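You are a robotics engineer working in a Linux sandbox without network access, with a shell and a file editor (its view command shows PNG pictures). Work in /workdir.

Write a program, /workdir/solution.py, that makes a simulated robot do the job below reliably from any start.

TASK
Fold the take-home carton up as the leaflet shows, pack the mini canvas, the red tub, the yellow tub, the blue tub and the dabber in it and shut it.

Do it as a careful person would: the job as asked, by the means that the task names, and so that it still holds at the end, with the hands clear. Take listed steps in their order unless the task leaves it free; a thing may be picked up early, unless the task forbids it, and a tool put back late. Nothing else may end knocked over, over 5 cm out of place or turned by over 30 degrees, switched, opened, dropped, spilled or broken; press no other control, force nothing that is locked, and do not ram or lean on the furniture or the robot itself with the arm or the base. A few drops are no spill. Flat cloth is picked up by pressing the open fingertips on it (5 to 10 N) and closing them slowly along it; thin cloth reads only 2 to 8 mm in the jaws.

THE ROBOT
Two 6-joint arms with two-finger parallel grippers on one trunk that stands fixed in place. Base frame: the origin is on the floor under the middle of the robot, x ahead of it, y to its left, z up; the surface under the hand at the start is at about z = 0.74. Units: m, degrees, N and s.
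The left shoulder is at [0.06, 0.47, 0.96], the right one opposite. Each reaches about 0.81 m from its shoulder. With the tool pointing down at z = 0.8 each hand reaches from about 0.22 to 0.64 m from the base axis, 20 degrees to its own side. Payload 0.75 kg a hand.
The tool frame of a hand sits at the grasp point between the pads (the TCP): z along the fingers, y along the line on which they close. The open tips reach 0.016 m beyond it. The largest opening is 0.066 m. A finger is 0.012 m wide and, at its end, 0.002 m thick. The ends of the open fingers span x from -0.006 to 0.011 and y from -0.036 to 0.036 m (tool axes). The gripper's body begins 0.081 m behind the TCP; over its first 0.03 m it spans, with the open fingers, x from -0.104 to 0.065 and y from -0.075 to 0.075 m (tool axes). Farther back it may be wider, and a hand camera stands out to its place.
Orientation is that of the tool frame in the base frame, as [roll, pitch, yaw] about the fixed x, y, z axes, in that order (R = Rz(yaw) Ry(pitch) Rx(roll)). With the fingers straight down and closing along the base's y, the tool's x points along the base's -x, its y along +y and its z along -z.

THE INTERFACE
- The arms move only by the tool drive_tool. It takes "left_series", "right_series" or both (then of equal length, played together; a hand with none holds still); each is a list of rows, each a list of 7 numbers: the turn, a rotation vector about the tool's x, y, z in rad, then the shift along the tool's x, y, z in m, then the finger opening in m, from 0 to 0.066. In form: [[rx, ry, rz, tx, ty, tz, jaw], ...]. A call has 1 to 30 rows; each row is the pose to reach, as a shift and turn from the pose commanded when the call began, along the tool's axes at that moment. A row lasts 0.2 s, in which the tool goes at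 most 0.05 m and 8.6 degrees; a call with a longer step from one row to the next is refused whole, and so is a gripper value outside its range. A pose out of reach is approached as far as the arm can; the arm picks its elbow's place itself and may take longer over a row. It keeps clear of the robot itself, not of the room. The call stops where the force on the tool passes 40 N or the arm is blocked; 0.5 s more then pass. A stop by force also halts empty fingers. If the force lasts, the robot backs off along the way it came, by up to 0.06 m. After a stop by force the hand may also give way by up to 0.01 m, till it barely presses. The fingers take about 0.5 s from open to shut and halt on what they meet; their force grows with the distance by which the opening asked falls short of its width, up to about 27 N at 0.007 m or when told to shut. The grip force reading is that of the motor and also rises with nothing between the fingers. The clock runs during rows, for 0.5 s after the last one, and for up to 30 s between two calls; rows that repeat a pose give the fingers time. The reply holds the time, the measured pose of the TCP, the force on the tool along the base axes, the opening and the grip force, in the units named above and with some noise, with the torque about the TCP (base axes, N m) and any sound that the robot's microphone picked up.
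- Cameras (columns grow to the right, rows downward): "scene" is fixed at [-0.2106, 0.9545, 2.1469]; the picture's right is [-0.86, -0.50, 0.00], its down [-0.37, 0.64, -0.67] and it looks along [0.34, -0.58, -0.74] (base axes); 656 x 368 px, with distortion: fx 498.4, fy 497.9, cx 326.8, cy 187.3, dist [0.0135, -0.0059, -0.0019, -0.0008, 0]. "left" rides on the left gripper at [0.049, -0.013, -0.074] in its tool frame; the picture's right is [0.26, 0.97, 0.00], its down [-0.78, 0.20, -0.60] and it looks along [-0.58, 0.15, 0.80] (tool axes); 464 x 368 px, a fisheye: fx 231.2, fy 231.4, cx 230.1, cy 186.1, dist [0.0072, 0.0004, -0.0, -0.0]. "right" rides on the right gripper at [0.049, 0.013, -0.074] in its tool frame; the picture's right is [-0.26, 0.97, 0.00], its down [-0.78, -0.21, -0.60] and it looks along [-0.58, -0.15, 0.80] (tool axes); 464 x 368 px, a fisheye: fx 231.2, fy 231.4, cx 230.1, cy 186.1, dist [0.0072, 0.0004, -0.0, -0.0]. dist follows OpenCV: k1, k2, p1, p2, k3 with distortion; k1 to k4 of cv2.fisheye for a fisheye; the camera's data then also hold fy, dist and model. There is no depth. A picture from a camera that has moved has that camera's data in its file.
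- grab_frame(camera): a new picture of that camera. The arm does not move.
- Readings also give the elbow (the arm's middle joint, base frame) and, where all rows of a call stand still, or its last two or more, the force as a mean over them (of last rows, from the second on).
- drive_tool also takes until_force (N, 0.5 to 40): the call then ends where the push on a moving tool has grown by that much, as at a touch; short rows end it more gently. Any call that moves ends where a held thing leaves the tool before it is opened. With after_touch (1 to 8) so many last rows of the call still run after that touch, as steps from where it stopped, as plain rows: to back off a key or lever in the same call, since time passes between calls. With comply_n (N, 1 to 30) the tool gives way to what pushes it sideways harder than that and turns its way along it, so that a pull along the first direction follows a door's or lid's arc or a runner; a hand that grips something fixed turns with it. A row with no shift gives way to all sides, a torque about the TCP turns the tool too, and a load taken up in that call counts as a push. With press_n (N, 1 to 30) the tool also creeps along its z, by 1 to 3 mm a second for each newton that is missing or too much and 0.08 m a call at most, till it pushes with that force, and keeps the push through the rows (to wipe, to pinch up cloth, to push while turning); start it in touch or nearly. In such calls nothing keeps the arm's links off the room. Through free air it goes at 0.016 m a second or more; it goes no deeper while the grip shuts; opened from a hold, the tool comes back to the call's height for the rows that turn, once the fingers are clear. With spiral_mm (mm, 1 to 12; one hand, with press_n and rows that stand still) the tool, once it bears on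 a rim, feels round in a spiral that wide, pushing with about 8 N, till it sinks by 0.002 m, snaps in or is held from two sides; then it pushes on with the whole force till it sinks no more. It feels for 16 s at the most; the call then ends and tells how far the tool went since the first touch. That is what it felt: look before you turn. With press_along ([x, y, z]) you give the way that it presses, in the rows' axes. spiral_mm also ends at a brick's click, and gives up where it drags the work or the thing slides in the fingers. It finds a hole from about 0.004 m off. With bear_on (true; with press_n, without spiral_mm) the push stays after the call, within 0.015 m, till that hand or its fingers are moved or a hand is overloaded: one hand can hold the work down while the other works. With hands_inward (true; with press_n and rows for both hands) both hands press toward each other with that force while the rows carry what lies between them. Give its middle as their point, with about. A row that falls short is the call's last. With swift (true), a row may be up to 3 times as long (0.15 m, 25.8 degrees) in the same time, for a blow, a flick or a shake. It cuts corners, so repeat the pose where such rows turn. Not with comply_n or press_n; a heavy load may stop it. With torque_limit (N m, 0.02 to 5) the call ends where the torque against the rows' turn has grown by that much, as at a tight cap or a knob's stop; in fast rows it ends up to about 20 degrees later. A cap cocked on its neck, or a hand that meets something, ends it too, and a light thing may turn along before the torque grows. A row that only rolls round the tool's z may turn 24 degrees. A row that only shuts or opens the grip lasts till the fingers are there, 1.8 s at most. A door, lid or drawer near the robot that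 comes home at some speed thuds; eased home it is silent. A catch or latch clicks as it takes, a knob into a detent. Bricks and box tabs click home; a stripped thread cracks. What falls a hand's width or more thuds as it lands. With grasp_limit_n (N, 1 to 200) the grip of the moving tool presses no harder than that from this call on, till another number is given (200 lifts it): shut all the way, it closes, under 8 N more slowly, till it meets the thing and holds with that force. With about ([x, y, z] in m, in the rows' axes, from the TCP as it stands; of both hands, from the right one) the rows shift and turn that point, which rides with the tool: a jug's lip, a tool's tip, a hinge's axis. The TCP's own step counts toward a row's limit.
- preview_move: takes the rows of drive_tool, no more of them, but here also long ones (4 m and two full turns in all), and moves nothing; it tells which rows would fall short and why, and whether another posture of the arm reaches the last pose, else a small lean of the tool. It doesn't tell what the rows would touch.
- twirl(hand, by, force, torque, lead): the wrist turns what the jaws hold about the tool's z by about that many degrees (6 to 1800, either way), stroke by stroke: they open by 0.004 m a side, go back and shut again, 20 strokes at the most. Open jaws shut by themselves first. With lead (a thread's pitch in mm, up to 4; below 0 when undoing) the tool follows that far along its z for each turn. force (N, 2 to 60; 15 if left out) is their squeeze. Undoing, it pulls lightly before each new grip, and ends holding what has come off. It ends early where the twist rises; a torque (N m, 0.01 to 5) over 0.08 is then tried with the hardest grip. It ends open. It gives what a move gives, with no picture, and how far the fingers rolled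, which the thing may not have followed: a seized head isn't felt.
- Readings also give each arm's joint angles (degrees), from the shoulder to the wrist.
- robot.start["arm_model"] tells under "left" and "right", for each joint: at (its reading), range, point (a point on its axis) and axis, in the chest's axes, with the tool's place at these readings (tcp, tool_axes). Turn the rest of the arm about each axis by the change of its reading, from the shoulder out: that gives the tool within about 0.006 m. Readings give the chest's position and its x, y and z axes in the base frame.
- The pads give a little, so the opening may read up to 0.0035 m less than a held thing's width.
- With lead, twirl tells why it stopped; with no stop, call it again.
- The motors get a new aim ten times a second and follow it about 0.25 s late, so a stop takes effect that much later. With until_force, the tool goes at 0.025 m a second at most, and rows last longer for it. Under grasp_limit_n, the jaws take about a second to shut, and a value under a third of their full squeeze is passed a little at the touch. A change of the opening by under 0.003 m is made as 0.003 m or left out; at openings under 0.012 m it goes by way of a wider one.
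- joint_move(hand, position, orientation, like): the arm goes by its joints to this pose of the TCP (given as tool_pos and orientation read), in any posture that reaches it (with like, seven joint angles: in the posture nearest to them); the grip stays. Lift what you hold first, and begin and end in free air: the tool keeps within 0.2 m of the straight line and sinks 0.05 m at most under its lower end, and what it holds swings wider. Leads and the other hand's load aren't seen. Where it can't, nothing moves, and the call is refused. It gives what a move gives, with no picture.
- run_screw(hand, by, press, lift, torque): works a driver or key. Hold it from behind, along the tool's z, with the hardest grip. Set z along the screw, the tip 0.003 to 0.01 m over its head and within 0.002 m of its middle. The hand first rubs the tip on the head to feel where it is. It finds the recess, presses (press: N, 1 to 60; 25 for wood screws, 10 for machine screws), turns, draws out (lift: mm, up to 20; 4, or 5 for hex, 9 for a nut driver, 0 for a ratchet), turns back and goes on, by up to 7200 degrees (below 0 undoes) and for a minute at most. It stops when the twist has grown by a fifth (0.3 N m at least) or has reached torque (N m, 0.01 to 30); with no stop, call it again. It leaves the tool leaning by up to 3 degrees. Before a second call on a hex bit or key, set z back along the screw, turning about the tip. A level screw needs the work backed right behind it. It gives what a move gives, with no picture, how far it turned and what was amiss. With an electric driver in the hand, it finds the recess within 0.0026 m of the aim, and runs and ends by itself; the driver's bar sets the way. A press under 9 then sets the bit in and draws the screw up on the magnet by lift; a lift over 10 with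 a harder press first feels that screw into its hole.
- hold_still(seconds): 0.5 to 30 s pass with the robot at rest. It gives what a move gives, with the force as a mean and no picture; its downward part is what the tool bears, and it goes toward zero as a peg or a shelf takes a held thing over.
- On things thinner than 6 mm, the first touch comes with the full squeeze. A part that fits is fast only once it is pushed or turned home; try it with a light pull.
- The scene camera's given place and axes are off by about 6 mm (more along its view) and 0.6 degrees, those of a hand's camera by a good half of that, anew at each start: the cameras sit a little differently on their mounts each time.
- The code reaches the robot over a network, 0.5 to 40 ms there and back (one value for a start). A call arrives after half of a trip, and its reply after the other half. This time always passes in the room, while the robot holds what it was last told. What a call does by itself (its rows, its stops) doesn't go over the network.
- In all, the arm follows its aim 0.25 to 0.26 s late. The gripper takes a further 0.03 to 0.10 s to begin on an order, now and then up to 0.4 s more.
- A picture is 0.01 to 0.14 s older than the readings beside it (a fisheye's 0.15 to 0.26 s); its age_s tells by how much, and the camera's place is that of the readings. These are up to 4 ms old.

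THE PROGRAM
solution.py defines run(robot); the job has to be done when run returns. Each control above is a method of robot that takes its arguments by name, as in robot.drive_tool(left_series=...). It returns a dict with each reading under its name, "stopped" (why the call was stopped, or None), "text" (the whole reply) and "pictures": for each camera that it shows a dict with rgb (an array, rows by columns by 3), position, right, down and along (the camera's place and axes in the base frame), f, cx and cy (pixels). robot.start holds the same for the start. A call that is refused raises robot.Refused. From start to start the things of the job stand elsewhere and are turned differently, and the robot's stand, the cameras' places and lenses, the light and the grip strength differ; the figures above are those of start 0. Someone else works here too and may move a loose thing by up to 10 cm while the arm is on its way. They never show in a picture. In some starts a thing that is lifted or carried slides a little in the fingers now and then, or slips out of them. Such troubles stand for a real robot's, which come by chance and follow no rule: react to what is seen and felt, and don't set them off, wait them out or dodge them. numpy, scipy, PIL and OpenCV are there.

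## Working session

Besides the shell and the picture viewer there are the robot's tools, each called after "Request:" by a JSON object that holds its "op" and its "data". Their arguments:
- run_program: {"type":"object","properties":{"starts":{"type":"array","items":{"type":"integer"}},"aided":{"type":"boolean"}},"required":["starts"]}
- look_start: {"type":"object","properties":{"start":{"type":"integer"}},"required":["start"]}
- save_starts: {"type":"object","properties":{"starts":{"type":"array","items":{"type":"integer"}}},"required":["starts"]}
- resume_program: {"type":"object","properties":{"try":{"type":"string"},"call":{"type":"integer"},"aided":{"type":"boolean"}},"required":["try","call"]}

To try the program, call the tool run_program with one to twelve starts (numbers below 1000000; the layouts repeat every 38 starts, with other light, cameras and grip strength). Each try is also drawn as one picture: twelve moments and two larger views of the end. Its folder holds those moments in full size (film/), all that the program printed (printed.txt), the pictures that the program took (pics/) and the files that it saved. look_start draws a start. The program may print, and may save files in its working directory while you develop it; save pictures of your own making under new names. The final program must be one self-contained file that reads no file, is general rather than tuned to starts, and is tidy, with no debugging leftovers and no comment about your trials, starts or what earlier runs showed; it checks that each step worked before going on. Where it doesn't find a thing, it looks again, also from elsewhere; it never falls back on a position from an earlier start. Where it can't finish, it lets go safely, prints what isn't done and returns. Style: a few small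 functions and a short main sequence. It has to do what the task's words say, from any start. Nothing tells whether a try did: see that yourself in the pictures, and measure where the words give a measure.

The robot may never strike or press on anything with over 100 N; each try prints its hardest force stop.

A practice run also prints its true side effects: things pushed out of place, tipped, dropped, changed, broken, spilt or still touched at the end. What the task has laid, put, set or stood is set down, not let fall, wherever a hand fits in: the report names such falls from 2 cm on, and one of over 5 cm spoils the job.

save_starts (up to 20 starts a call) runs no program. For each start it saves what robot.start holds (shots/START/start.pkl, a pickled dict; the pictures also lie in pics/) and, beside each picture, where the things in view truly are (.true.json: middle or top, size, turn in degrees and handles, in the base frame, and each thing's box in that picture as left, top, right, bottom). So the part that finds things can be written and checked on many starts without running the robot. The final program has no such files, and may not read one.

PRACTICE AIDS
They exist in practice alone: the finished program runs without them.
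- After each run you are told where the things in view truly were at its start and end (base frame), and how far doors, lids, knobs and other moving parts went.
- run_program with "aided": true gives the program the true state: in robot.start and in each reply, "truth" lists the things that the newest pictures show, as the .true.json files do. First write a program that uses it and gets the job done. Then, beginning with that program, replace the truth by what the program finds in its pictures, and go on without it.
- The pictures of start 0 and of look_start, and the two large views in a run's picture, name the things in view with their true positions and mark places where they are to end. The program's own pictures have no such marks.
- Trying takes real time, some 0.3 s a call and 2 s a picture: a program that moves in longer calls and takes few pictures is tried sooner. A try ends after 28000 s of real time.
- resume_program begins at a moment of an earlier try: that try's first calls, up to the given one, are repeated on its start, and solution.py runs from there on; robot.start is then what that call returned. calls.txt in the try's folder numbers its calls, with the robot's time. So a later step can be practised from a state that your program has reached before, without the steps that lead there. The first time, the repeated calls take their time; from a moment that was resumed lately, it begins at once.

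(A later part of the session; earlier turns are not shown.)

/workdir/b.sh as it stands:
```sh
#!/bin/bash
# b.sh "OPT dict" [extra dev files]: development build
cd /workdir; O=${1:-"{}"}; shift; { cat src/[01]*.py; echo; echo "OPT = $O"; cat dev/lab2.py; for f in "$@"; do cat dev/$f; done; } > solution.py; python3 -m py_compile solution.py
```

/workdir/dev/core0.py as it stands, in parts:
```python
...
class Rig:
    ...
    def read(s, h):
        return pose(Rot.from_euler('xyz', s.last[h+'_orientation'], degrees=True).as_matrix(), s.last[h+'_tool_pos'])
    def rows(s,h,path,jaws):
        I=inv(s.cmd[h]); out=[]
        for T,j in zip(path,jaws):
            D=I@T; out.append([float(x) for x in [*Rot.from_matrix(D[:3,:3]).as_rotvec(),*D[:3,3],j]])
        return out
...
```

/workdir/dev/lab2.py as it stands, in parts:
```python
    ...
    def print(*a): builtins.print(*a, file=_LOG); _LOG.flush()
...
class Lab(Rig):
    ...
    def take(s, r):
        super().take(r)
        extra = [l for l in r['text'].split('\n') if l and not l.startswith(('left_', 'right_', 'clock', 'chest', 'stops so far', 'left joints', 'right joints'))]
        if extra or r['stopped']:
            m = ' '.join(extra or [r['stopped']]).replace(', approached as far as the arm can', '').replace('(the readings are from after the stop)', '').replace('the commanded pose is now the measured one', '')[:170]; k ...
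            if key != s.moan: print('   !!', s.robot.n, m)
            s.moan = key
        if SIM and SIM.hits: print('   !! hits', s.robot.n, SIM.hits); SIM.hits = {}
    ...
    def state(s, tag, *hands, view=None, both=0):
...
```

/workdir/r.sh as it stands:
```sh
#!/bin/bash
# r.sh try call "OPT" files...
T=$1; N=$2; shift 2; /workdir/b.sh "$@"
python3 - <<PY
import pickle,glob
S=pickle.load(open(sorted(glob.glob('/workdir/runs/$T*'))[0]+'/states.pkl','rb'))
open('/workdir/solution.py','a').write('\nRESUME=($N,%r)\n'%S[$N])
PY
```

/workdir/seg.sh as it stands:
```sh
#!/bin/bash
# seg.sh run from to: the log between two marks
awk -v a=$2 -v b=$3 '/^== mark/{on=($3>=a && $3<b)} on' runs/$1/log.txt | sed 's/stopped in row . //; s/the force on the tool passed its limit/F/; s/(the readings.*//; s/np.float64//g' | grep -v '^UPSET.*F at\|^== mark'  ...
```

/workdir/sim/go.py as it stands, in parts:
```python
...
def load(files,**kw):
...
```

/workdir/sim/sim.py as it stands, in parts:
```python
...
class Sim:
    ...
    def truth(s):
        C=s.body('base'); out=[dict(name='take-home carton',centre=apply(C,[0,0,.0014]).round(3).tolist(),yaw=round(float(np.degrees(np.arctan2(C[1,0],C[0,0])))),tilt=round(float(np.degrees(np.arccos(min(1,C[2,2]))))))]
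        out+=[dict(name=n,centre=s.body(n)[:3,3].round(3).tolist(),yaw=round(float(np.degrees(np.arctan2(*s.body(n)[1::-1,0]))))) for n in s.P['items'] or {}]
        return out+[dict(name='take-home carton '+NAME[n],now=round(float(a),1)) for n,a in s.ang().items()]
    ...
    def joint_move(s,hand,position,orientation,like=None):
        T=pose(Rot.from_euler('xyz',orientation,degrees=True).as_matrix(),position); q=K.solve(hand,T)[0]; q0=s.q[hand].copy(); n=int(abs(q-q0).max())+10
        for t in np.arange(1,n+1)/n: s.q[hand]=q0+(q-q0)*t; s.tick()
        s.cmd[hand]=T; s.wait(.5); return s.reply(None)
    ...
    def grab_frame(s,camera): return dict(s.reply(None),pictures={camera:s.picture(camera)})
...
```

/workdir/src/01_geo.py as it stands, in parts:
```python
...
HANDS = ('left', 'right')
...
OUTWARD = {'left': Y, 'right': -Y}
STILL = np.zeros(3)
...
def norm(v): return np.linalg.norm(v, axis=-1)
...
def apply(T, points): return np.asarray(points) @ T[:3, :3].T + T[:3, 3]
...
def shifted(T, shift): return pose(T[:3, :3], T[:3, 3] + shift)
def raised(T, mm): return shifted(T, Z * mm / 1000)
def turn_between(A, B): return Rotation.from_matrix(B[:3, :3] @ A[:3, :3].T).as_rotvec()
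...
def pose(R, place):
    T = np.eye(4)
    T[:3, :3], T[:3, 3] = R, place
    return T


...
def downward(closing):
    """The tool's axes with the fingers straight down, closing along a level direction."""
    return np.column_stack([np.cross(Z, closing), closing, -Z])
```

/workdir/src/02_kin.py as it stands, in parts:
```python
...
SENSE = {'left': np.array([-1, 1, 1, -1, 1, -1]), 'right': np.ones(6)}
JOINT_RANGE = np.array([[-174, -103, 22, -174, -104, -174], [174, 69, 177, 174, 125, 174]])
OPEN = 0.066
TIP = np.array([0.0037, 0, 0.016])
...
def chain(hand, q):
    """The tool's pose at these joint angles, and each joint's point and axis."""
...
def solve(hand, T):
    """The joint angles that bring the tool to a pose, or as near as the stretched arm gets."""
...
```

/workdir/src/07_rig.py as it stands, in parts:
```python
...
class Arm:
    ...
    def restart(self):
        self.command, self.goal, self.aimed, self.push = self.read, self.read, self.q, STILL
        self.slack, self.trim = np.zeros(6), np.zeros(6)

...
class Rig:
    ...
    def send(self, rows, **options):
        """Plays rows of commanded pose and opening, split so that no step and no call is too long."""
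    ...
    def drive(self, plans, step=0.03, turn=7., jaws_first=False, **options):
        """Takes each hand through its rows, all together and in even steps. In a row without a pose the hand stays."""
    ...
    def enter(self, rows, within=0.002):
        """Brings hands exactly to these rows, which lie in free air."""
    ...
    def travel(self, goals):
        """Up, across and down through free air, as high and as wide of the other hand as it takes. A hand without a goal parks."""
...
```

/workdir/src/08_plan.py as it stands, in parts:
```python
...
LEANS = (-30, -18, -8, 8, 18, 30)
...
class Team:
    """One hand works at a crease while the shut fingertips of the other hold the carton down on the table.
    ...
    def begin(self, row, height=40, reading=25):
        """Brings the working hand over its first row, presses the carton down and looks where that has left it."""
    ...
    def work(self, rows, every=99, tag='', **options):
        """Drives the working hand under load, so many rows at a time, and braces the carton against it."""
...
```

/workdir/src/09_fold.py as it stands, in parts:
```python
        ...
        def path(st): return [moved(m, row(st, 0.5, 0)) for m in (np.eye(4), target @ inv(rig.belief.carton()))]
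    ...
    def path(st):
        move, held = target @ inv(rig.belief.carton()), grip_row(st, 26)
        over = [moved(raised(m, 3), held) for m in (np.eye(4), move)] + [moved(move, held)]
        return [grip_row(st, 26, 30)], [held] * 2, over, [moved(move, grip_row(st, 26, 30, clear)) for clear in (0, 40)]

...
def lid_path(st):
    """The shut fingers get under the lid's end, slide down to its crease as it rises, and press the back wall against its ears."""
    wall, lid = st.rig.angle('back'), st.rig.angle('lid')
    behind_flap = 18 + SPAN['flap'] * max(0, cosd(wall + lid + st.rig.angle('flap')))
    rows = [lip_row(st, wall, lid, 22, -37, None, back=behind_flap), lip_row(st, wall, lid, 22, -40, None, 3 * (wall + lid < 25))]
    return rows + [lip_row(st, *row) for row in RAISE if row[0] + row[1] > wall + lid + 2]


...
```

```bash
cd /workdir; cat > dev/t_raise.py <<'EOF'

def raise_back(rig):
    team = Team(rig, 'left', 'back', lid_path, [0], ('sideL', [-30, -10], 91), later=dict(back=90, lid=30), leans=(0, *LEANS))
    yield team.score
    st = team.worker
    team.begin(lid_path(st)[0], 50, 18)
    first, *rows = lid_path(st)
    def snap(tag):
        ims = [rig.robot.grab_frame(camera=c)['pictures'][c]['rgb'] for c in ('left', 'right', 'scene')]
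        SN.append(np.hstack([ims[0][::-1, ::-1], ims[1][::-1, ::-1], ims[2]])); rig.state(tag, 'left', 'right')
        print('     ', {n: rig.truth[n]['now'] for n in ('back', 'lid', 'flap')})
    SN = []
    snap('over'); st.enter(first); snap('first')
    for row in rows[:4]:
        team.work([row]); snap('row')
    cv2.imwrite('snap.png', np.vstack(SN)[:, :, ::-1])
    raise KeyboardInterrupt
EOF
./r.sh 059_start23 606 "dict(log=1,until=900)" t_raise.py
```

```text
(no output)
```

Request:
{"op": "resume_program", "data": {"try": "059_start23", "call": 606, "aided": true}}

```text
start 23: the program ran to its end; ended at 884 s after 50 calls; force stops 0; side effects: th box is still touched; picture: runs/060_start23/film.png
truly, at the start (base frame, m): take-home carton middle [0.453, -0.007, 0.741], turned -7.0 degrees; mini canvas middle [0.618, -0.324, 0.754], turned -107.0 degrees; take-home carton inside top [0.453, -0.006, 0.743], turned -7.0 degrees; red tub middle [0.546, 0.577, 0.756], turned 175.0 degrees; yellow tub middle [0.54, 0.505, 0.756], turned -145.0 degrees; blue tub middle [0.534, 0.434, 0.756], turned -105.0 degrees; dabber middle [0.51, -0.286, 0.754], turned -17.0 degrees; take-home carton left front ear middle [0.324, -0.115, 0.741], turned to -0.0 degrees (shut 90.0, open 0.0); take-home carton left side middle [0.338, 0.006, 0.741], turned to 0.0 degrees (shut 90.0, open 0.0); take-home carton front wall middle [0.439, -0.127, 0.741], turned to -0.0 degrees (shut 90.0, open 0.0); take-home carton wall top middle [0.435, -0.154, 0.741], turned to -0.0 degrees (shut 90.0, open 0.0); take-home carton inner wall middle [0.432, -0.181, 0.741], turned to 0.0 degrees (shut 90.0, open 0.0); take-home carton left lid wing middle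 [0.376, 0.243, 0.741], turned to 0.0 degrees (shut 90.0, open 0.0); take-home carton left back ear middle [0.353, 0.126, 0.741], turned to 0.0 degrees (shut 90.0, open 0.0); take-home carton right front ear middle [0.553, -0.143, 0.741], turned to -0.0 degrees (shut 90.0, open 0.0); take-home carton lid middle [0.481, 0.227, 0.741], turned to 0.0 degrees (shut 90.0, open 0.0)
truly, at the end (base frame, m): take-home carton middle [0.387, -0.068, 0.741], turned -9.0 degrees; mini canvas middle [0.625, -0.332, 0.754], turned -104.0 degrees; take-home carton inside top [0.387, -0.066, 0.743], turned -9.0 degrees; red tub middle [0.546, 0.577, 0.756], turned 175.0 degrees; yellow tub middle [0.54, 0.505, 0.756], turned -145.0 degrees; blue tub middle [0.534, 0.434, 0.756], turned -105.0 degrees; dabber middle [0.515, -0.299, 0.754], turned -14.0 degrees; take-home carton inner wall middle [0.373, -0.156, 0.767], turned to 98.6 degrees (shut 90.0, open 0.0); take-home carton front wall middle [0.372, -0.163, 0.766], turned to 89.5 degrees (shut 90.0, open 0.0); take-home carton wall top middle [0.372, -0.16, 0.79], turned to 80.4 degrees (shut 90.0, open 0.0); take-home carton left front ear middle [0.31, -0.15, 0.766], turned to 89.6 degrees (shut 90.0, open 0.0); take-home carton left side middle [0.296, -0.053, 0.766], turned to 88.8 degrees (shut 90.0, open 0.0); take-home carton right side middle [0.478, -0.082, 0.766], turned to 88.7 degrees (shut 90.0, open 0.0); take-home carton left back ear middle [0.336, 0.032, 0.766], turned to 95.8 degrees (shut 90.0, open 0.0); take-home carton right back ear middle [0.465, 0.011, 0.766], turned to 96.4 degrees (shut 90.0, open 0.0); take-home carton back wall middle [0.405, 0.051, 0.749], turned to 18.1 degrees (shut 90.0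, open 0.0)
truly, parts that move: take-home carton left front ear turns from 90 (shut) to 0 (open) degrees: -0 at the start, -0 to 89.6 on the way, 89.6 at the end; take-home carton left side turns from 90 (shut) to 0 (open) degrees: 0 at the start, 0 to 88.8 on the way, 88.8 at the end; take-home carton front wall turns from 90 (shut) to 0 (open) degrees: -0 at the start, -0 to 89.5 on the way, 89.5 at the end; take-home carton wall top turns from 90 (shut) to 0 (open) degrees: -0 at the start, -0 to 80.4 on the way, 80.4 at the end; take-home carton inner wall turns from 90 (shut) to 0 (open) degrees: 0 at the start, 0 to 98.6 on the way, 98.6 at the end; take-home carton left lid wing turns from 90 (shut) to 0 (open) degrees: 0 at the start, 0 to 94.6 on the way, 94.6 at the end; take-home carton left back ear turns from 90 (shut) to 0 (open) degrees: 0 at the start, 0 to 95.9 on the way, 95.8 at the end; take-home carton right front ear turns from 90 (shut) to 0 (open) degrees: -0 at the start, -0 to 89.6 on the way, 89.6 at the end
```

```bash
cd /workdir; W=190 ./seg.sh 060_start23 0 9999; python3 -c "
import cv2
im=cv2.imread('runs/060_start23/snap.png'); print(im.shape); im=im[368:]; cv2.imwrite('scratch/a.png',cv2.resize(im,None,fx=.8,fy=.8,interpolation=cv2.INTER_AREA))"
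```

```text
 here -1.9; (0,0,0) -60.7 (-1,0,0) -52.0 (-1,-1,0) -73.9 (-1,0,-1) -31.2 (0,0,-1) -40.1 (-1,-1,-1) -53.0 (-1,1,-1) -2.0 (-1,1,0) -30.2 (0,1,-1) -10.0 (0,1,0) -39.2 (-2,1,-1) -0.3
ACT back lift_lid -1.9
 stances flap l along 0 lean -30 tilt 0 side -1 score -1.9; sideL r along -30 lean 0 tilt 0 side 1 score 14.9;
 see 609 lr 0.86 0.85x236 0.86x468 top+9 inner-9
 see 612 l 0.86 0.86x235 top+9 inner-9
 #617 grip /9 | l [4 314 105] e[-0 -1 -1] F[6 -2 1] gap 2.3/14 | hold 17 | lid=-1 | [0.381, -0.068, 0.741] -10.0 0
 #618 lid /9 | l [2 117 247] e[-2 -7 5] F[-9 17 -7] gap 2.3/13 | hold 17 | back=75 lid=8 flap=59 | [0.378, -0.067, 0.742] -8.0 0
 #620 lid /9 | l [2 248 191] e[-2 -8 8] F[6 -7 -0] gap 2.3/14 | hold 17 | lid=3 | [0.38, -0.068, 0.741] -10.0 0
 see 625 lr 0.86 0.85x253 0.86x530 top+9 inner-9 flap-4
  -> 625 t=867 [ 0.39 -0.07] -9 top=89(80) inner=89(99) flap=59(63) wingL=90(nan)
ACT back raise_back 9.2
 stances back l along 0 lean 0 tilt 0 side 1 score 14.0; sideL r along -30 lean -30 tilt 0 side -1 score 9.2;
 see 628 lr 0.73 0.65x232 0.73x388 top+9 inner-9 flap-4
 see 632 l 0.64 0.64x221 top+9 inner-9
 see 632 l 0.64 0.64x223 top+9 inner-10
 #635 over | l [3 306 193] e[-2 -16  4] F[8 -1 -2] gap 66.1/0 | hold 17 | flap=63 | [0.387, -0.068, 0.741] -9.0 0
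      {'back': 27.9, 'lid': 2.9, 'flap': 63.0}
 #640 first | l [-0 317 79] e[0 -2 0] F[9 -0 -3] gap 0.0/25 | hold 17 | lid=-4 flap=60 | [0.387, -0.068, 0.741] -9.0 0
      {'back': 27.9, 'lid': -3.9, 'flap': 60.5}
 #644 row | l [-2 296 78] e[-2 -3 -1] F[-8 1 2] gap 0.0/25 | hold 17 | | [0.387, -0.068, 0.741] -9.0 0
      {'back': 27.9, 'lid': -3.9, 'flap': 60.5}
 #648 row | l [-8 267 96] e[-7 -21  2] F[-3 0 -2] gap 0.0/25 | hold 18 | | [0.387, -0.068, 0.741] -9.0 0
      {'back': 27.9, 'lid': -3.7, 'flap': 60.5}
 #652 row | l [-6 233 150] e[-6 -15  5] F[-2 -0 -5] gap 0.0/26 | hold 17 | | [0.387, -0.068, 0.741] -9.0 0
      {'back': 27.9, 'lid': -3.7, 'flap': 60.5}
 #656 row | l [-9 175 195] e[-8 -13  7] F[-1 0 -6] gap 0.0/26 | hold 17 | back=18 | [0.387, -0.068, 0.741] -9.0 0
      {'back': 18.1, 'lid': -3.7, 'flap': 60.5}
(2208, 1584, 3)
```

View /workdir/scratch/a.png

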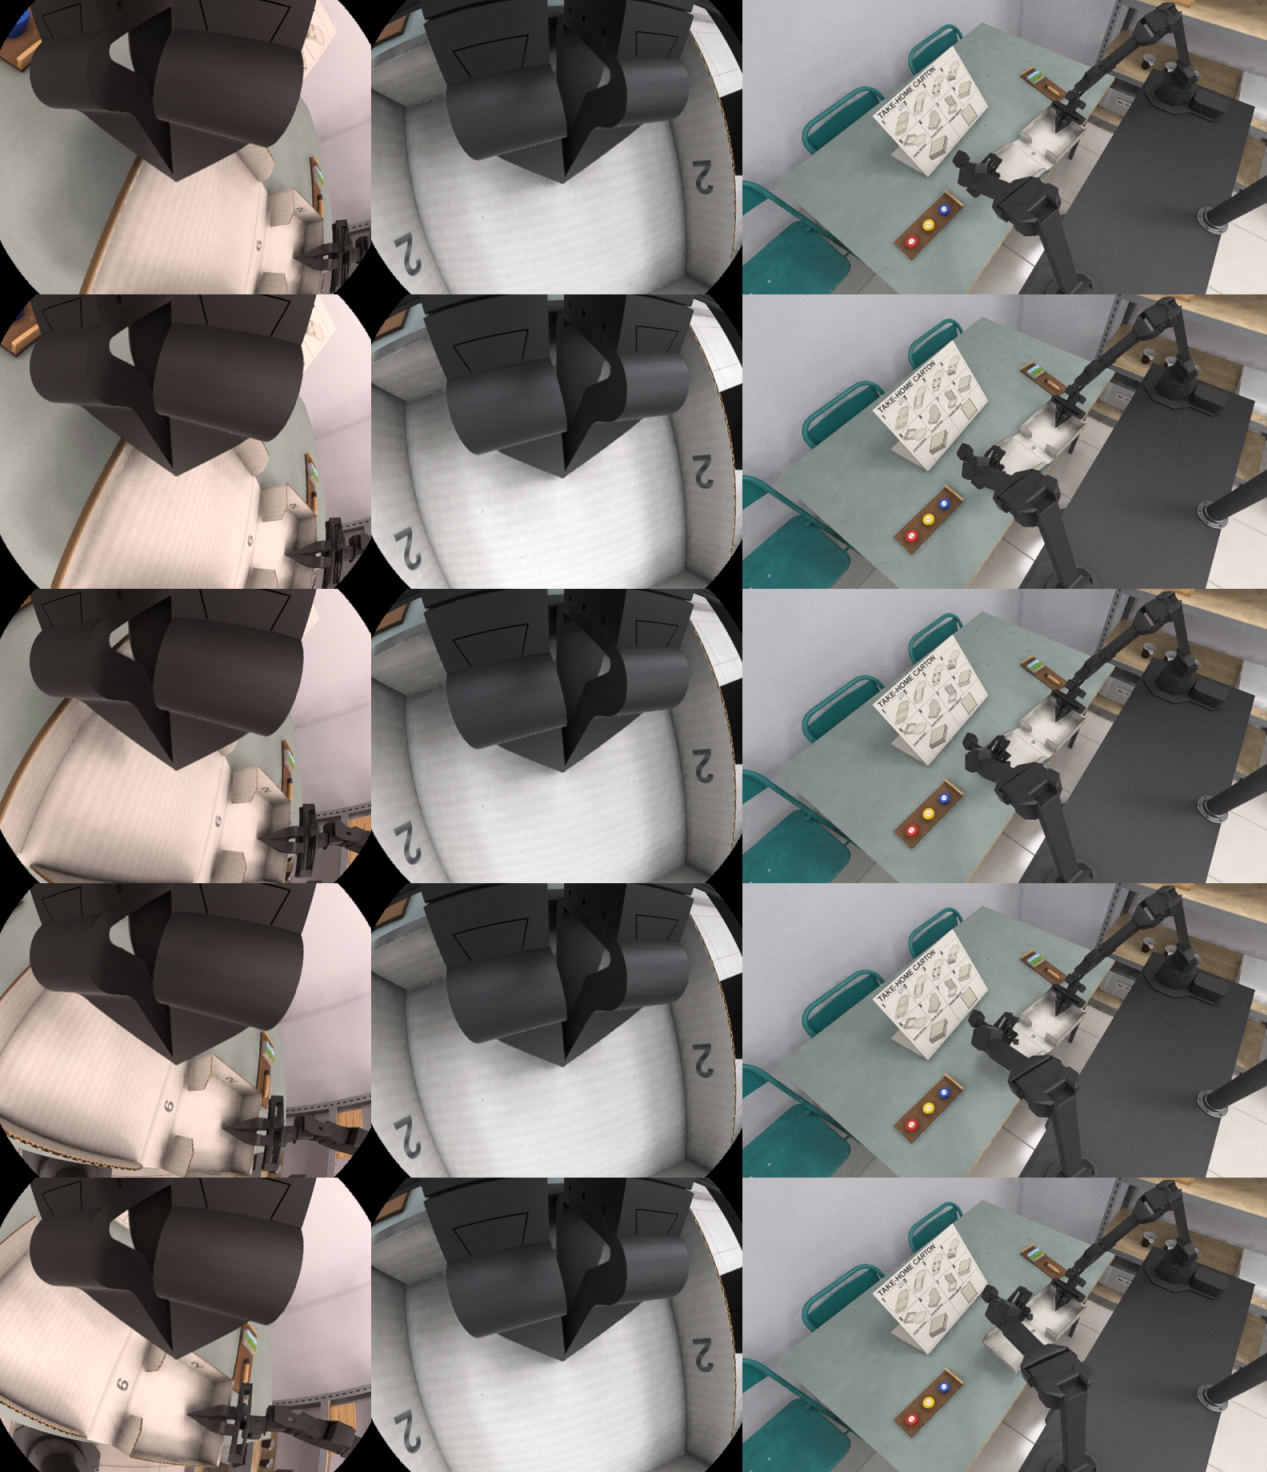

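```bash
cd /workdir; cat > scratch/offs.py <<'EOF'
exec(open('/workdir/scratch/nw.py').read())
for d in sorted(sum((glob.glob(f'/workdir/runs/{a}*') for a in sys.argv[1:]),[])):
    S=pickle.load(open(d+'/states.pkl','rb')); print(os.path.basename(d))
    for h in HANDS:
        out=[]
        for n,s in S.items():
            a=pickle.loads(s)['arm'][h]; e=1000*norm(apply(a['read'],TIP)-apply(a['command'],TIP)); out.append(f'{e:.0f}' if e<12 else f'[{n}:{e:.0f}]')
        print('  ',h[0],*out)
EOF
python3 scratch/offs.py 058_start23 058_start24 058_start21 058_start20; grep -n "UPSET\|!!" runs/058_start23/log.txt | cut -c1-220 | head -20
```

```text
058_start20
   l 3 11 [54:17] [73:16] 5 [118:17] [137:20] [154:20] [171:17] [189:14] 2 9 [252:19] 4 [308:15] 4 11 [375:13] 9 9 9 9 4 5 6 3 3 3 [559:15] [568:19] [577:15] [586:16] [595:14] [604:17] 4 2 3 [652:14]
   r 3 11 [54:16] [73:13] [83:17] 7 5 [154:12] 6 [189:14] [199:15] 9 6 8 9 11 [356:21] [375:17] [412:20] [432:16] [467:19] [486:19] 12 11 8 5 9 10 3 3 3 2 2 2 [613:14] [621:13] 4 4
058_start21
   l 3 [18:17] 10 [68:18] [86:16] 5 [131:20] [148:17] [165:20] [182:12] [199:15] 4 [227:13] [275:20] 1 [332:18] 3 [380:15] [416:15] 12 [452:16] [478:15] 5 [514:20] [533:18] [573:21] [591:19] 7 [618:17] [636:15] 4 8 7 4 [670:28] [679:35] [688:25] [697:32] [706:20] [715:33] 5 6 [748:15] [765:28]
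   r 1 5 11 [68:14] [86:14] [96:17] 9 7 [165:14] 6 [199:15] [209:18] 10 3 10 11 10 [380:18] [416:17] [436:18] 7 10 [488:27] [514:35] [533:34] [573:34] [591:33] [601:21] [618:24] [636:22] 3 [648:20] [657:22] 7 7 7 7 6 7 6 [724:27] [733:27] 9 10
058_start23
   l 5 10 [64:17] [81:15] [117:21] [135:18] 2 [162:21] [172:16] [188:14] 2 [216:17] 2 [236:16] 11 [290:21] 2 12 2 12 11 [449:14] 11 12 [549:18] [559:13] [576:14] 10 [611:15] 9 [645:15] 11 [680:15] 10 [716:15] 10 [752:15] 10 [786:15] 9 [821:15] 10 [856:14] 10 [890:15] 10
   r 2 11 [64:16] [81:13] 11 10 [145:17] [162:12] 2 6 [197:17] [216:13] [226:15] 3 9 4 8 10 10 [400:17] [419:14] 5 11 [505:14] [549:15] 9 11 10 11 10 10 11 10 11 10 10 11 9 10 10 10 9 11 10 10 10
058_start24
   l 4 [42:18] [62:18] 4 9 [122:36] [140:31] [156:34] [173:30] [191:30] 11 4 5 [240:23] [286:29] 6 11 9 10 11 8 [422:38] 8 [470:25] [488:23] [502:13] [540:18] 8 [567:16] [603:16] [620:16] 7 [650:12] [660:30] [680:14] 5 7 7 [711:17] [720:34] 2 [733:16] [742:30] [752:29] [761:15] [770:33] 3 6 [803:18] [820:24]
   r 3 [42:17] [62:14] [72:17] [96:15] [122:14] [140:14] [156:24] [173:13] [191:25] [204:16] [214:28] [224:31] [240:18] 10 [299:17] [316:17] 12 10 [364:14] [380:13] [422:18] [432:18] [470:29] [488:30] 8 [540:29] [550:27] [567:31] [603:35] [620:31] [630:21] [650:21] 10 [680:19] 11 [693:23] [702:23] 7 7 9 8 6 5 6 6 [779:17] [788:28] 9 10
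207:   !! 336 stopped in row 2 (right hand): the held thing left the tool; 
219:   !! 348 heard: click, click
271:   !! 435 left hand out of reach: row 6 (row 6: the arm would meet the other arm; short by 0.003 m and 0.0 degrees)
272:UPSET 435 a pose was out of reach
273:   !! 438 right hand out of reach: row 1 (row 1: the arm would meet the other arm; short by 0.045 m and 5.0 degrees)
274:   !! 441 stopped in row 2 (right hand): the force on the tool passed its limit at 40 N  (hand on the other arm); 
275:   !! 443 left hand out of reach: row 1 (row 1: the arm would meet the other arm; short by 0.037 m and 5.0 degrees)
276:   !! 444 stopped in row 5 (right hand): the force on the tool passed its limit at 40 N ; 
277:   !! 445 stopped in row 5 (right hand): the force on the tool passed its limit at 40 N  (hand on the other arm); 
```

```bash
cd /workdir; cat > scratch/offs2.py <<'EOF'
exec(open('/workdir/scratch/nw.py').read())
for d in sorted(sum((glob.glob(f'/workdir/runs/{a}*') for a in sys.argv[1:]),[])):
    S=pickle.load(open(d+'/states.pkl','rb'))
    for h in HANDS:
        A=[pickle.loads(s)['arm'][h] for s in S.values()]; A=[a for a in A if abs(a['slack']).max()>0 and norm(a['push'])==0 and not a['load']]
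        E=np.array([(solve(h,a['read'])-solve(h,a['command'])+180)%360-180 for a in A]); K=np.array([a['slack'] for a in A]); mm=[1000*norm(apply(a['read'],TIP)-apply(a['goal'],TIP)) for a in A]
        c=np.array([np.linalg.lstsq(np.c_[-K[:,j],np.ones(len(K))],E[:,j],rcond=None)[0] for j in range(6)]); res=(E+K*c[:,0]-c[:,1]).std(0)
        print(os.path.basename(d)[9:],h[0],len(A),'fric',c[:,0].round(1),'bias',c[:,1].round(1),'res',res.round(1),'mm',np.percentile(mm,[50,90,100]).round())
EOF
python3 scratch/offs2.py 058
```

```text
20 l 34 fric [ 0.1  0.8  0.3  0.2 -0.1  0.2] bias [ 0.  -0.2  0.4  0.2 -0.4 -0. ] res [0.3 0.8 0.8 0.5 0.5 0.4] mm [5. 7. 9.]
20 r 36 fric [ 0.2  5.6  0.1 -0.1 -0.2  0. ] bias [ 0.  -4.5 -0.2 -0.   0.2  0.1] res [0.2 0.7 0.6 0.6 0.3 0.4] mm [3. 7. 8.]
21 l 40 fric [0.2 0.5 0.4 0.1 0.  0.3] bias [ 0.1  0.8  0.3  0.1  0.1 -0.1] res [0.1 0.5 0.5 0.3 0.4 0.3] mm [ 6. 11. 17.]
21 r 42 fric [0.1 1.3 0.4 0.1 0.2 0.3] bias [-0.  -0.1  0.4  0.  -0.1  0. ] res [0.2 0.5 0.5 0.4 0.3 0.4] mm [ 4. 14. 21.]
22 l 35 fric [ 0.1  0.9  0.1  0.3 -0.2  0.3] bias [ 0.1 -0.3  0.7  0.  -0.6  0.2] res [0.3 0.6 0.7 0.5 0.5 0.6] mm [5. 7. 8.]
22 r 37 fric [ 0.1 16.8  0.   0.1  0.2  0.2] bias [ -0.2 -16.    0.3   0.2   0.1  -0.1] res [0.3 0.8 1.1 0.5 0.7 0.5] mm [5. 6. 9.]
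23 l 46 fric [0.1 5.8 0.4 0.3 0.3 0.2] bias [-0.5 -5.2  0.3 -0.8 -0.2  1. ] res [0.5 0.5 0.4 1.2 0.7 1.1] mm [11. 14. 15.]
23 r 46 fric [ 0.1 15.1  0.3  0.4  0.2  0.4] bias [  0.1 -14.3   0.2   0.2  -0.1  -0. ] res [0.2 0.4 0.3 0.5 0.3 0.4] mm [4. 5. 6.]
24 l 46 fric [0.1 0.6 0.3 0.1 0.2 0.3] bias [-0.   1.   0.6 -0.  -0.  -0. ] res [0.2 0.6 0.5 0.3 0.3 0.4] mm [ 8. 17. 23.]
24 r 48 fric [0.1 1.7 0.3 0.1 0.1 0.3] bias [-0.  -0.2  0.7  0.1 -0.1 -0. ] res [0.2 0.6 0.5 0.3 0.4 0.3] mm [ 8. 17. 22.]
25 l 56 fric [0.1 0.7 0.1 0.3 0.1 0.2] bias [ 0.1  0.5 -0.1  0.2  0.1  0. ] res [0.1 0.4 0.4 0.5 0.4 0.3] mm [ 4.  7. 11.]
25 r 59 fric [0.2 3.  0.5 0.2 0.1 0.3] bias [-0.1 -1.8  0.   0.4  0.1 -0.2] res [0.2 0.4 0.6 0.4 0.3 0.3] mm [ 4.  7. 16.]
26 l 39 fric [ 0.1  0.5  0.4  0.1 -0.1  0.1] bias [ 0.   0.7  0.3  0.1 -0.1 -0.1] res [0.1 0.6 0.4 0.4 0.2 0.3] mm [ 6.  8. 16.]
26 r 41 fric [ 0.1  4.7  0.2  0.1 -0.1  0.2] bias [ 0.  -3.3  0.4  0.  -0.1  0. ] res [0.1 0.5 0.3 0.4 0.2 0.3] mm [ 4. 20. 22.]
27 l 34 fric [ 0.1  0.8  0.2  0.1 -0.2  0.2] bias [ 0.  -0.1  0.4 -0.2 -0.4  0.3] res [0.2 0.6 0.4 0.5 0.4 0.4] mm [4. 6. 6.]
27 r 36 fric [0.2 4.2 0.3 0.1 0.2 0.3] bias [-0.  -3.3  0.2 -0.3  0.1  0.1] res [0.1 0.4 0.4 0.5 0.3 0.4] mm [4. 6. 7.]
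28 l 39 fric [ 0.2  1.   0.4  0.1 -0.1  0.3] bias [ 0.  -0.   0.7 -0.1 -0.5  0.1] res [0.2 0.8 0.4 0.4 0.3 0.4] mm [ 5. 19. 21.]
28 r 41 fric [0.3 3.6 0.3 0.  0.1 0.2] bias [-0.  -2.4  0.4 -0.  -0.   0. ] res [0.1 0.7 0.3 0.4 0.3 0.3] mm [ 6. 12. 19.]
29 l 36 fric [ 0.1  0.7  0.2  0.2 -0.2  0.2] bias [ 0.1  0.   0.4 -0.1 -0.4  0.2] res [0.2 0.7 0.5 0.5 0.4 0.4] mm [4. 7. 8.]
29 r 38 fric [ 0.1  8.   0.3  0.2 -0.1  0.3] bias [ 0.  -7.2  0.4  0.  -0.4  0. ] res [0.2 0.5 0.4 0.5 0.3 0.4] mm [ 4.  6. 14.]
30 l 36 fric [ 0.2  1.1  0.3  0.2 -0.1  0.3] bias [ 0.1 -0.   0.6 -0.1 -0.4  0. ] res [0.2 0.8 0.4 0.4 0.4 0.4] mm [ 5. 18. 23.]
30 r 38 fric [ 0.2 -1.6  0.3  0.  -0.   0.2] bias [-0.1  2.8  0.2 -0.1 -0.1 -0.1] res [0.2 0.7 0.3 0.4 0.4 0.4] mm [ 5. 12. 17.]
31 l 35 fric [ 0.2  0.7  0.2  0.1 -0.1  0.3] bias [ 0.  -0.1  0.4 -0.  -0.3 -0.1] res [0.2 0.6 0.4 0.5 0.3 0.4] mm [4. 6. 7.]
31 r 37 fric [ 0.1  1.1 -0.   0.1  0.1  0.1] bias [-0.1 -0.4  0.4  0.1 -0.  -0.2] res [0.2 0.8 0.7 0.6 0.4 0.5] mm [4. 6. 8.]
```

```bash
cd /workdir; cat > scratch/offs3.py <<'EOF'
exec(open('/workdir/scratch/nw.py').read())
for d in sorted(sum((glob.glob(f'/workdir/runs/{a}*') for a in sys.argv[1:]),[])):
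    S=pickle.load(open(d+'/states.pkl','rb')); ups=[int(n) for n in re.findall(r'^UPSET (\d+)',open(d+'/log.txt').read(),re.M)]; slips=[int(n) for n in re.findall(r'!! (\d+) .*left the tool',open(d+'/log.txt').read())]
    print(os.path.basename(d),'upsets',ups,'slips',slips)
    cuts=[0]+sorted(ups+slips)+[9999]
    for a,b in zip(cuts,cuts[1:]):
        out=f'   {a}-{b}'
        for h in HANDS:
            A=[pickle.loads(s)['arm'][h] for n,s in S.items() if a<n<=b]; A=[x for x in A if norm(x['push'])==0 and not x['load']]
            if A: E=np.array([1000*(apply(x['read'],TIP)-apply(x['goal'],TIP)) for x in A]); W=np.array([np.degrees(turn_between(x['goal'],x['read'])) for x in A]); out+=f' {h[0]}{len(A)} {np.median(E,0).round()} {np.median(W,0).round(1)}'
        if len(out)>14: print(out)
EOF
python3 scratch/offs3.py 058_start21 058_start23 058_start24 058_start26 058_start28 058_start30 058_start20; sed -n 268,284p runs/058_start23/log.txt | cut -c1-200; grep -n "^43[3-9]\|^44[0-9]" runs/058_start23/calls.txt | cut -c1-200
```

```text
058_start20 upsets [] slips [299]
   0-299 l14 [ 1.  2. -1.] [ 0.6 -0.2 -0. ] r14 [-0.  0.  1.] [-0.2  0.3  0.1]
   299-9999 l20 [-1.  2.  1.] [-0.1 -0.4  0.3] r22 [-1. -1.  2.] [-0.4  0.  -0.2]
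058_start21 upsets [445, 471] slips [316]
   0-316 l15 [ 0.  2. -2.] [0.6 0.3 0. ] r15 [-1. -1.  1.] [-0.1  0.2 -0.2]
   316-445 l5 [-1.  1. -1.] [0.3 0.1 0.5] r5 [ 2. -4. -3.] [-1.  -0.3 -0.4]
   445-471 l1 [-4. -0. -6.] [0.4 1.  0. ] r1 [-2. -3. -4.] [-0.9  0.3  0.1]
   471-9999 l19 [-3.  4. -6.] [0.8 0.8 0.2] r21 [-3. -3. -3.] [-0.7  0.7 -0.2]
058_start23 upsets [435] slips [336]
   0-336 l17 [-1.  3. -4.] [ 0.9  0.2 -0.2] r17 [-1. -1.  1.] [-0.2  0.  -0.2]
   336-435 l4 [-1.  3.  2.] [ 0.  -0.2  0.3] r4 [ 1. -4. -1.] [-0.8 -0.1 -0.1]
   435-9999 l25 [ -5. -11.   6.] [-1.8 -0.7 -1.5] r25 [-2.  2.  2.] [0.4 0.  0. ]
058_start24 upsets [89, 197, 309, 324, 340, 357, 373, 495] slips []
   0-89 l4 [-1.  3. -1.] [ 0.2  0.1 -0. ] r4 [-2. -0. -2.] [-0.4  0.4 -0.2]
   89-197 l6 [ -4.   4. -16.] [ 1.7  1.1 -0. ] r6 [-2. -3. -4.] [-0.5  0.9  0.1]
   197-309 l6 [-5.  4. -8.] [1.  1.1 0.1] r6 [-5. -4. -7.] [-1.   0.8  0.1]
   309-324 l1 [ 2. -1. -5.] [0.7 0.1 0.4] r1 [-1. -6. -8.] [-0.4  0.8 -0.1]
   324-340 l1 [-0.  3. -6.] [0.8 0.3 0.4] r1 [-3. -2. -3.] [-0.9  0.3 -0.4]
   340-357 l1 [-3.  3. -7.] [ 0.9  0.3 -0.1] r1 [-1. -4. -1.] [-0.9  0.3 -0.3]
   357-373 l1 [-4. -0. -7.] [0.4 1.  0.1] r1 [-0. -3. -5.] [-1.   0.6 -0.2]
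   373-495 l5 [-4.  5. -9.] [ 1.2  1.  -0. ] r5 [-3. -4. -7.] [-1.2  1.  -0.2]
   495-9999 l21 [-2.  4. -6.] [1.  0.8 0.4] r23 [-4. -3. -3.] [-0.3  0.7  0. ]
058_start26 upsets [402, 441, 506, 537] slips [296]
   0-296 l14 [-0.  2. -1.] [ 0.6  0.2 -0.1] r14 [-0.  0.  0.] [-0.2 -0.   0. ]
   296-402 l5 [-1.  2.  2.] [-0.   0.1  0.1] r5 [-1. -2. -1.] [-0.7 -0.1 -0.1]
   402-441 l1 [-3.  2. -6.] [ 0.5  0.9 -0.1] r1 [-1. -3. -4.] [-0.8  0.4  0.1]
   441-506 l2 [-3.  4. -5.] [ 0.9  0.8 -0.4] r2 [ -5.  -4. -12.] [-1.5  0.8  0.4]
   506-537 l1 [-4.  1. -5.] [0.4 0.9 0.2] r1 [ 1. -4. -3.] [-0.9  0.3  0.1]
   537-9999 l16 [-3.  3. -6.] [0.8 0.7 0.2] r18 [-5. -2. -4.] [-0.3  0.7  0.2]
058_start28 upsets [34, 58] slips [355]
   0-34 l2 [ 0. -1.  0.] [-0.4 -0.2 -0.4] r2 [-6.  2.  0.] [0.8 0.2 0.5]
   34-58 l1 [-1.  3. -5.] [ 0.7  0.2 -0.2] r1 [ 2. -3. -3.] [-0.9  0.4 -0.2]
   58-355 l14 [ -6.   5. -14.] [ 1.5  1.3 -0.3] r14 [-3. -4. -9.] [-1.3  1.1  0.1]
   355-9999 l22 [-1.  2.  2.] [-0.1 -0.4  0.3] r24 [-1. -1.  1.] [ 0.  -0.1 -0.2]
058_start30 upsets [11] slips [306]
   0-11 l1 [ 0. -2.  1.] [-0.4 -0.6 -0.2] r1 [-1. -1.  2.] [ 0.8 -0.3  0. ]
   11-306 l15 [ -5.   5. -12.] [1.5 1.2 0.2] r15 [-1. -4. -7.] [-1.1  1.1 -0. ]
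   306-9999 l20 [-0.  2.  1.] [-0.2 -0.4  0.4] r22 [-0. -2.  1.] [ 0.  -0.3  0. ]
 see 427 l 0.82 0.82x179 
 see 430 l 0.76 0.76x120 
 #434 edge /18 | l [-95 219 -1] e[1 -1 -4] F[-16  2  0] gap 64.1/8 | hold 27 | | [0.42, -0.129, 0.742] 10.0 0
   !! 435 left hand out of reach: row 6 (row 6: the arm would meet the other arm; short by 0.003 m and 0.0 degrees)
UPSET 435 a pose was out of reach
   !! 438 right hand out of reach: row 1 (row 1: the arm would meet the other arm; short by 0.045 m and 5.0 degrees)
   !! 441 stopped in row 2 (right hand): the force on the tool passed its limit at 40 N  (hand on the other arm); 
   !! 443 left hand out of reach: row 1 (row 1: the arm would meet the other arm; short by 0.037 m and 5.0 degrees)
   !! 444 stopped in row 5 (right hand): the force on the tool passed its limit at 40 N ; 
   !! 445 stopped in row 5 (right hand): the force on the tool passed its limit at 40 N  (hand on the other arm); 
 see 449 lr 0.80 0.88x80 0.80x171 top+10 inner-9
  -> 449 t=644 [ 0.438 -0.135] 2 top=90(80) inner=90(99)
== mark 449 wingL
 here 1.5; (0,0,0) 3.1 (0,1,0) 1.4 (0,0,1) 3.0 (1,0,0) 0.2 (-1,0,1) -7.4 (-1,1,0) 1.4 (0,1,1) 1.5 (1,1,0) 1.4 (-1,0,0) 3.1 (-1,1,1) -7.4
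ACT wingL lift 1.5
 stances wingL l along 220 lean 8 tilt -7 side -1 score 8.0; wingL r along 190 lean -42 tilt -15 side -1 score 1.5;
 see 452 lr 0.84 0.83x179 0.84x409 
433:433 625.7 s drive_tool
434:434 627.1 s drive_tool
435:435 628.8 s drive_tool
436:436 630.7 s drive_tool
437:437 631.6 s drive_tool
438:438 632.3 s drive_tool
439:439 633.5 s drive_tool
440:440 634.2 s drive_tool
441:441 635.0 s drive_tool
442:442 636.6 s drive_tool
443:443 637.4 s drive_tool
444:444 639.1 s drive_tool
445:445 640.8 s drive_tool
446:446 642.5 s drive_tool
447:447 644.4 s drive_tool
448:448 644.7 s grab_frame
449:449 644.7 s grab_frame
```

```bash
cd /workdir; cat > dev/t_sync.py <<'EOF'

def main(rig):
    A = {h: pose(downward(Y), [0.36, 0, 0.9] + 0.25 * OUTWARD[h]) for h in HANDS}
    def probe(tag):
        for z in (60, 30, 0, 0): rig.drive({h: [(raised(A[h], z), OPEN, STILL)] for h in HANDS})
        lo = {h: rig.arm[h].read for h in HANDS}
        for z in (-50, -25, 0, 0): rig.drive({h: [(raised(A[h], z), OPEN, STILL)] for h in HANDS})
        print(tag, *[f"{h} down {((lo[h] - A[h])[:3, 3] * 1000).round(1)} up {((rig.arm[h].read - A[h])[:3, 3] * 1000).round(1)} {np.degrees(turn_between(A[h], rig.arm[h].read)).round(1)}" for h in HANDS])
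    def sync(dz=0):
        for hand, arm in rig.arm.items():
            q = np.clip(solve(hand, raised(arm.read, dz)), *JOINT_RANGE); T = chain(hand, q)[0]
            turn, like = Rotation.from_matrix(T[:3, :3]).as_euler('xyz', degrees=True), np.insert(q * SENSE[hand], 2, 0)
            r = rig.robot.joint_move(hand=hand, position=T[:3, 3].tolist(), orientation=turn.tolist(), like=like.tolist()); rig.take(r)
            print('  jm', hand, 'read-T', ((arm.read - T)[:3, 3] * 1000).round(1), r['clock'], [l for l in r['text'].split('\n') if not l.startswith(('left_', 'right_', 'chest'))])
            arm.restart()
    rig.travel(A); probe('start'); probe('again')
    sync(); probe('after jm'); sync(30); probe('after jm up'); sync(-30); probe('after jm down')
    for far in (0.5,):
        arm = rig.arm['left']
        try: rig.send({'left': [(shifted(arm.command, far * X), OPEN)]})
        except Upset as e: print('upset', e)
        probe('after reach')
    sync(); probe('after jm')
    try: rig.drive({'left': [(shifted(A['left'], -0.44 * Y), OPEN, STILL)]})
    except Upset as e: print('upset', e)
    probe('after meet'); sync(); probe('after jm')
EOF
./b.sh "dict(log=1)" t_sync.py
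```

```text
(no output)
```

Request:
{"op": "run_program", "data": {"starts": [23], "aided": true}}

```text
start 23: the program ran to its end; ended at 77 s after 87 calls; force stops 0; side effects: none; picture: runs/061_start23/film.png
truly, at the start (base frame, m): take-home carton middle [0.453, -0.007, 0.741], turned -7.0 degrees; mini canvas middle [0.618, -0.324, 0.754], turned -107.0 degrees; take-home carton inside top [0.453, -0.006, 0.743], turned -7.0 degrees; red tub middle [0.546, 0.577, 0.756], turned 175.0 degrees; yellow tub middle [0.54, 0.505, 0.756], turned -145.0 degrees; blue tub middle [0.534, 0.434, 0.756], turned -105.0 degrees; dabber middle [0.51, -0.286, 0.754], turned -17.0 degrees; take-home carton left front ear middle [0.324, -0.115, 0.741], turned to -0.0 degrees (shut 90.0, open 0.0); take-home carton left side middle [0.338, 0.006, 0.741], turned to 0.0 degrees (shut 90.0, open 0.0); take-home carton front wall middle [0.439, -0.127, 0.741], turned to -0.0 degrees (shut 90.0, open 0.0); take-home carton wall top middle [0.435, -0.154, 0.741], turned to -0.0 degrees (shut 90.0, open 0.0); take-home carton inner wall middle [0.432, -0.181, 0.741], turned to 0.0 degrees (shut 90.0, open 0.0); take-home carton left lid wing middle [0.376, 0.243, 0.741], turned to 0.0 degrees (shut 90.0, open 0.0); take-home carton left back ear middle [0.353, 0.126, 0.741], turned to 0.0 degrees (shut 90.0, open 0.0); take-home carton right front ear middle [0.553, -0.143, 0.741], turned to -0.0 degrees (shut 90.0, open 0.0); take-home carton lid middle [0.481, 0.227, 0.741], turned to 0.0 degrees (shut 90.0, open 0.0)
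truly, at the end (base frame, m): take-home carton middle [0.453, -0.007, 0.741], turned -7.0 degrees; mini canvas middle [0.618, -0.324, 0.754], turned -107.0 degrees; take-home carton inside top [0.453, -0.006, 0.743], turned -7.0 degrees; red tub middle [0.546, 0.577, 0.756], turned 175.0 degrees; yellow tub middle [0.54, 0.505, 0.756], turned -145.0 degrees; blue tub middle [0.534, 0.434, 0.756], turned -105.0 degrees; dabber middle [0.51, -0.286, 0.754], turned -17.0 degrees; take-home carton left lid wing middle [0.376, 0.243, 0.741], turned to 0.0 degrees (shut 90.0, open 0.0); take-home carton lid flap middle [0.494, 0.337, 0.741], turned to 0.0 degrees (shut 90.0, open 0.0); take-home carton lid middle [0.481, 0.227, 0.741], turned to 0.0 degrees (shut 90.0, open 0.0); take-home carton inner wall middle [0.432, -0.181, 0.741], turned to 0.0 degrees (shut 90.0, open 0.0); take-home carton left back ear middle [0.353, 0.126, 0.741], turned to 0.0 degrees (shut 90.0, open 0.0); take-home carton wall top middle [0.435, -0.154, 0.741], turned to -0.0 degrees (shut 90.0, open 0.0); take-home carton left front ear middle [0.324, -0.115, 0.741], turned to -0.0 degrees (shut 90.0, open 0.0); take-home carton front wall middle [0.439, -0.127, 0.741], turned to -0.0 degrees (shut 90.0, open 0.0); canvas board middle [0.561, -0.307, 0.749], turned -107.0 degrees
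truly, parts that move: take-home carton left front ear turns from 90 (shut) to 0 (open) degrees: -0 at the start, -0 to -0 on the way, -0 at the end; take-home carton left side turns from 90 (shut) to 0 (open) degrees: 0 at the start, 0 to 0 on the way, 0 at the end; take-home carton front wall turns from 90 (shut) to 0 (open) degrees: -0 at the start, -0 to -0 on the way, -0 at the end; take-home carton wall top turns from 90 (shut) to 0 (open) degrees: -0 at the start, -0 to -0 on the way, -0 at the end; take-home carton inner wall turns from 90 (shut) to 0 (open) degrees: 0 at the start, 0 to 0 on the way, 0 at the end; take-home carton left lid wing turns from 90 (shut) to 0 (open) degrees: 0 at the start, 0 to 0 on the way, 0 at the end; take-home carton left back ear turns from 90 (shut) to 0 (open) degrees: 0 at the start, 0 to 0 on the way, 0 at the end; take-home carton right front ear turns from 90 (shut) to 0 (open) degrees: -0 at the start, -0 to -0 on the way, -0 at the end
```

```bash
cd /workdir; cut -c1-260 runs/061_start23/log.txt
```

```text
start left down [ 0.   1.3 -1.1] up [-0.3  0.9  2.5] [0.3 0.2 0.5] right down [-0.6 -0.6 -1.2] up [-1.8 -1.4  2.8] [ 0.5 -0.2  0.5]
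again left down [ 0.   0.  -1.7] up [-0.3  0.9  2.5] [ 0.1 -0.1  0.4] right down [ 0.  -0.1 -0.6] up [-1.  -0.8  2.3] [ 0.4 -0.1  0.5]
  jm left read-T [-0.5  0.3 -1.9] 14.6 ['clock: 14.6']
  jm right read-T [-0.5 -0.3 -1.9] 15.3 ['clock: 15.3']
after jm left down [-3.1  1.9 -6.8] up [-4.4  2.7 -2.9] [ 0.4  0.7 -0.6] right down [-0.7 -4.  -6. ] up [-1.  -4.1 -1.6] [-0.9  0.1 -0.3]
  jm left read-T [ -5.4   3.7 -13.8] 22.4 ['clock: 22.4']
  jm right read-T [ -4.8  -3.7 -13.5] 23.2 ['clock: 23.2']
after jm up left down [ 4.  -0.3  5.8] up [3.1 0.9 9.1] [-0.1 -1.2  0.4] right down [1.2 2.7 4.9] up [0.2 2.5 8.6] [ 1.  -0.4  0.3]
  jm left read-T [-1.2  0.2 -1. ] 30.4 ['clock: 30.4']
  jm right read-T [-0.4 -0.7 -1.5] 31.2 ['clock: 31.2']
after jm down left down [-3.8  0.2 -7.4] up [-4.5  1.4 -3.8] [ 0.1  1.  -0.5] right down [-1.6 -2.5 -7.7] up [-2.2 -3.1 -3.1] [-0.8  0.5 -0.3]
   !! 48 left hand out of reach: row 6 (row 6: the arm is stretched; short by 0.026 m and 0.0 degrees)
upset a pose was out of reach
after reach left down [ 0.8  3.2 -0.1] up [0.6 3.6 4.5] [ 0.3 -1.2  0.2] right down [-1.9 -3.  -7. ] up [-2.5 -3.3 -3. ] [-0.9  0.7 -0.3]
  jm left read-T [-0.3  0.1 -1.7] 48.2 ['clock: 48.2']
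  jm right read-T [-0.7 -0.4 -1.8] 49.0 ['clock: 49.0']
after jm left down [-4.4  1.1 -6.6] up [-5.5  2.3 -3.3] [ 0.1  0.9 -0.3] right down [-3.  -0.9 -7.2] up [-5.6 -0.5 -2.3] [0.1 1.  0.2]
after meet left down [-4.2  0.5 -6.6] up [-5.3  1.5 -2.8] [ 0.2  1.2 -0.3] right down [-3.8  0.4 -6.6] up [-5.5 -0.3 -2.5] [0.3 0.9 0.4]
  jm left read-T [-0.2  0.5 -1.6] 68.7 ['clock: 68.7']
  jm right read-T [-0.2 -0.4 -1.9] 69.4 ['clock: 69.4']
after jm left down [-1.3  3.2 -6.2] up [-2.2  4.1 -2.7] [1.1 0.7 0.2] right down [-1.8 -2.7 -7. ] up [-2.4 -3.5 -2.1] [-0.8  0.4 -0.1]
== mark 85 end
```

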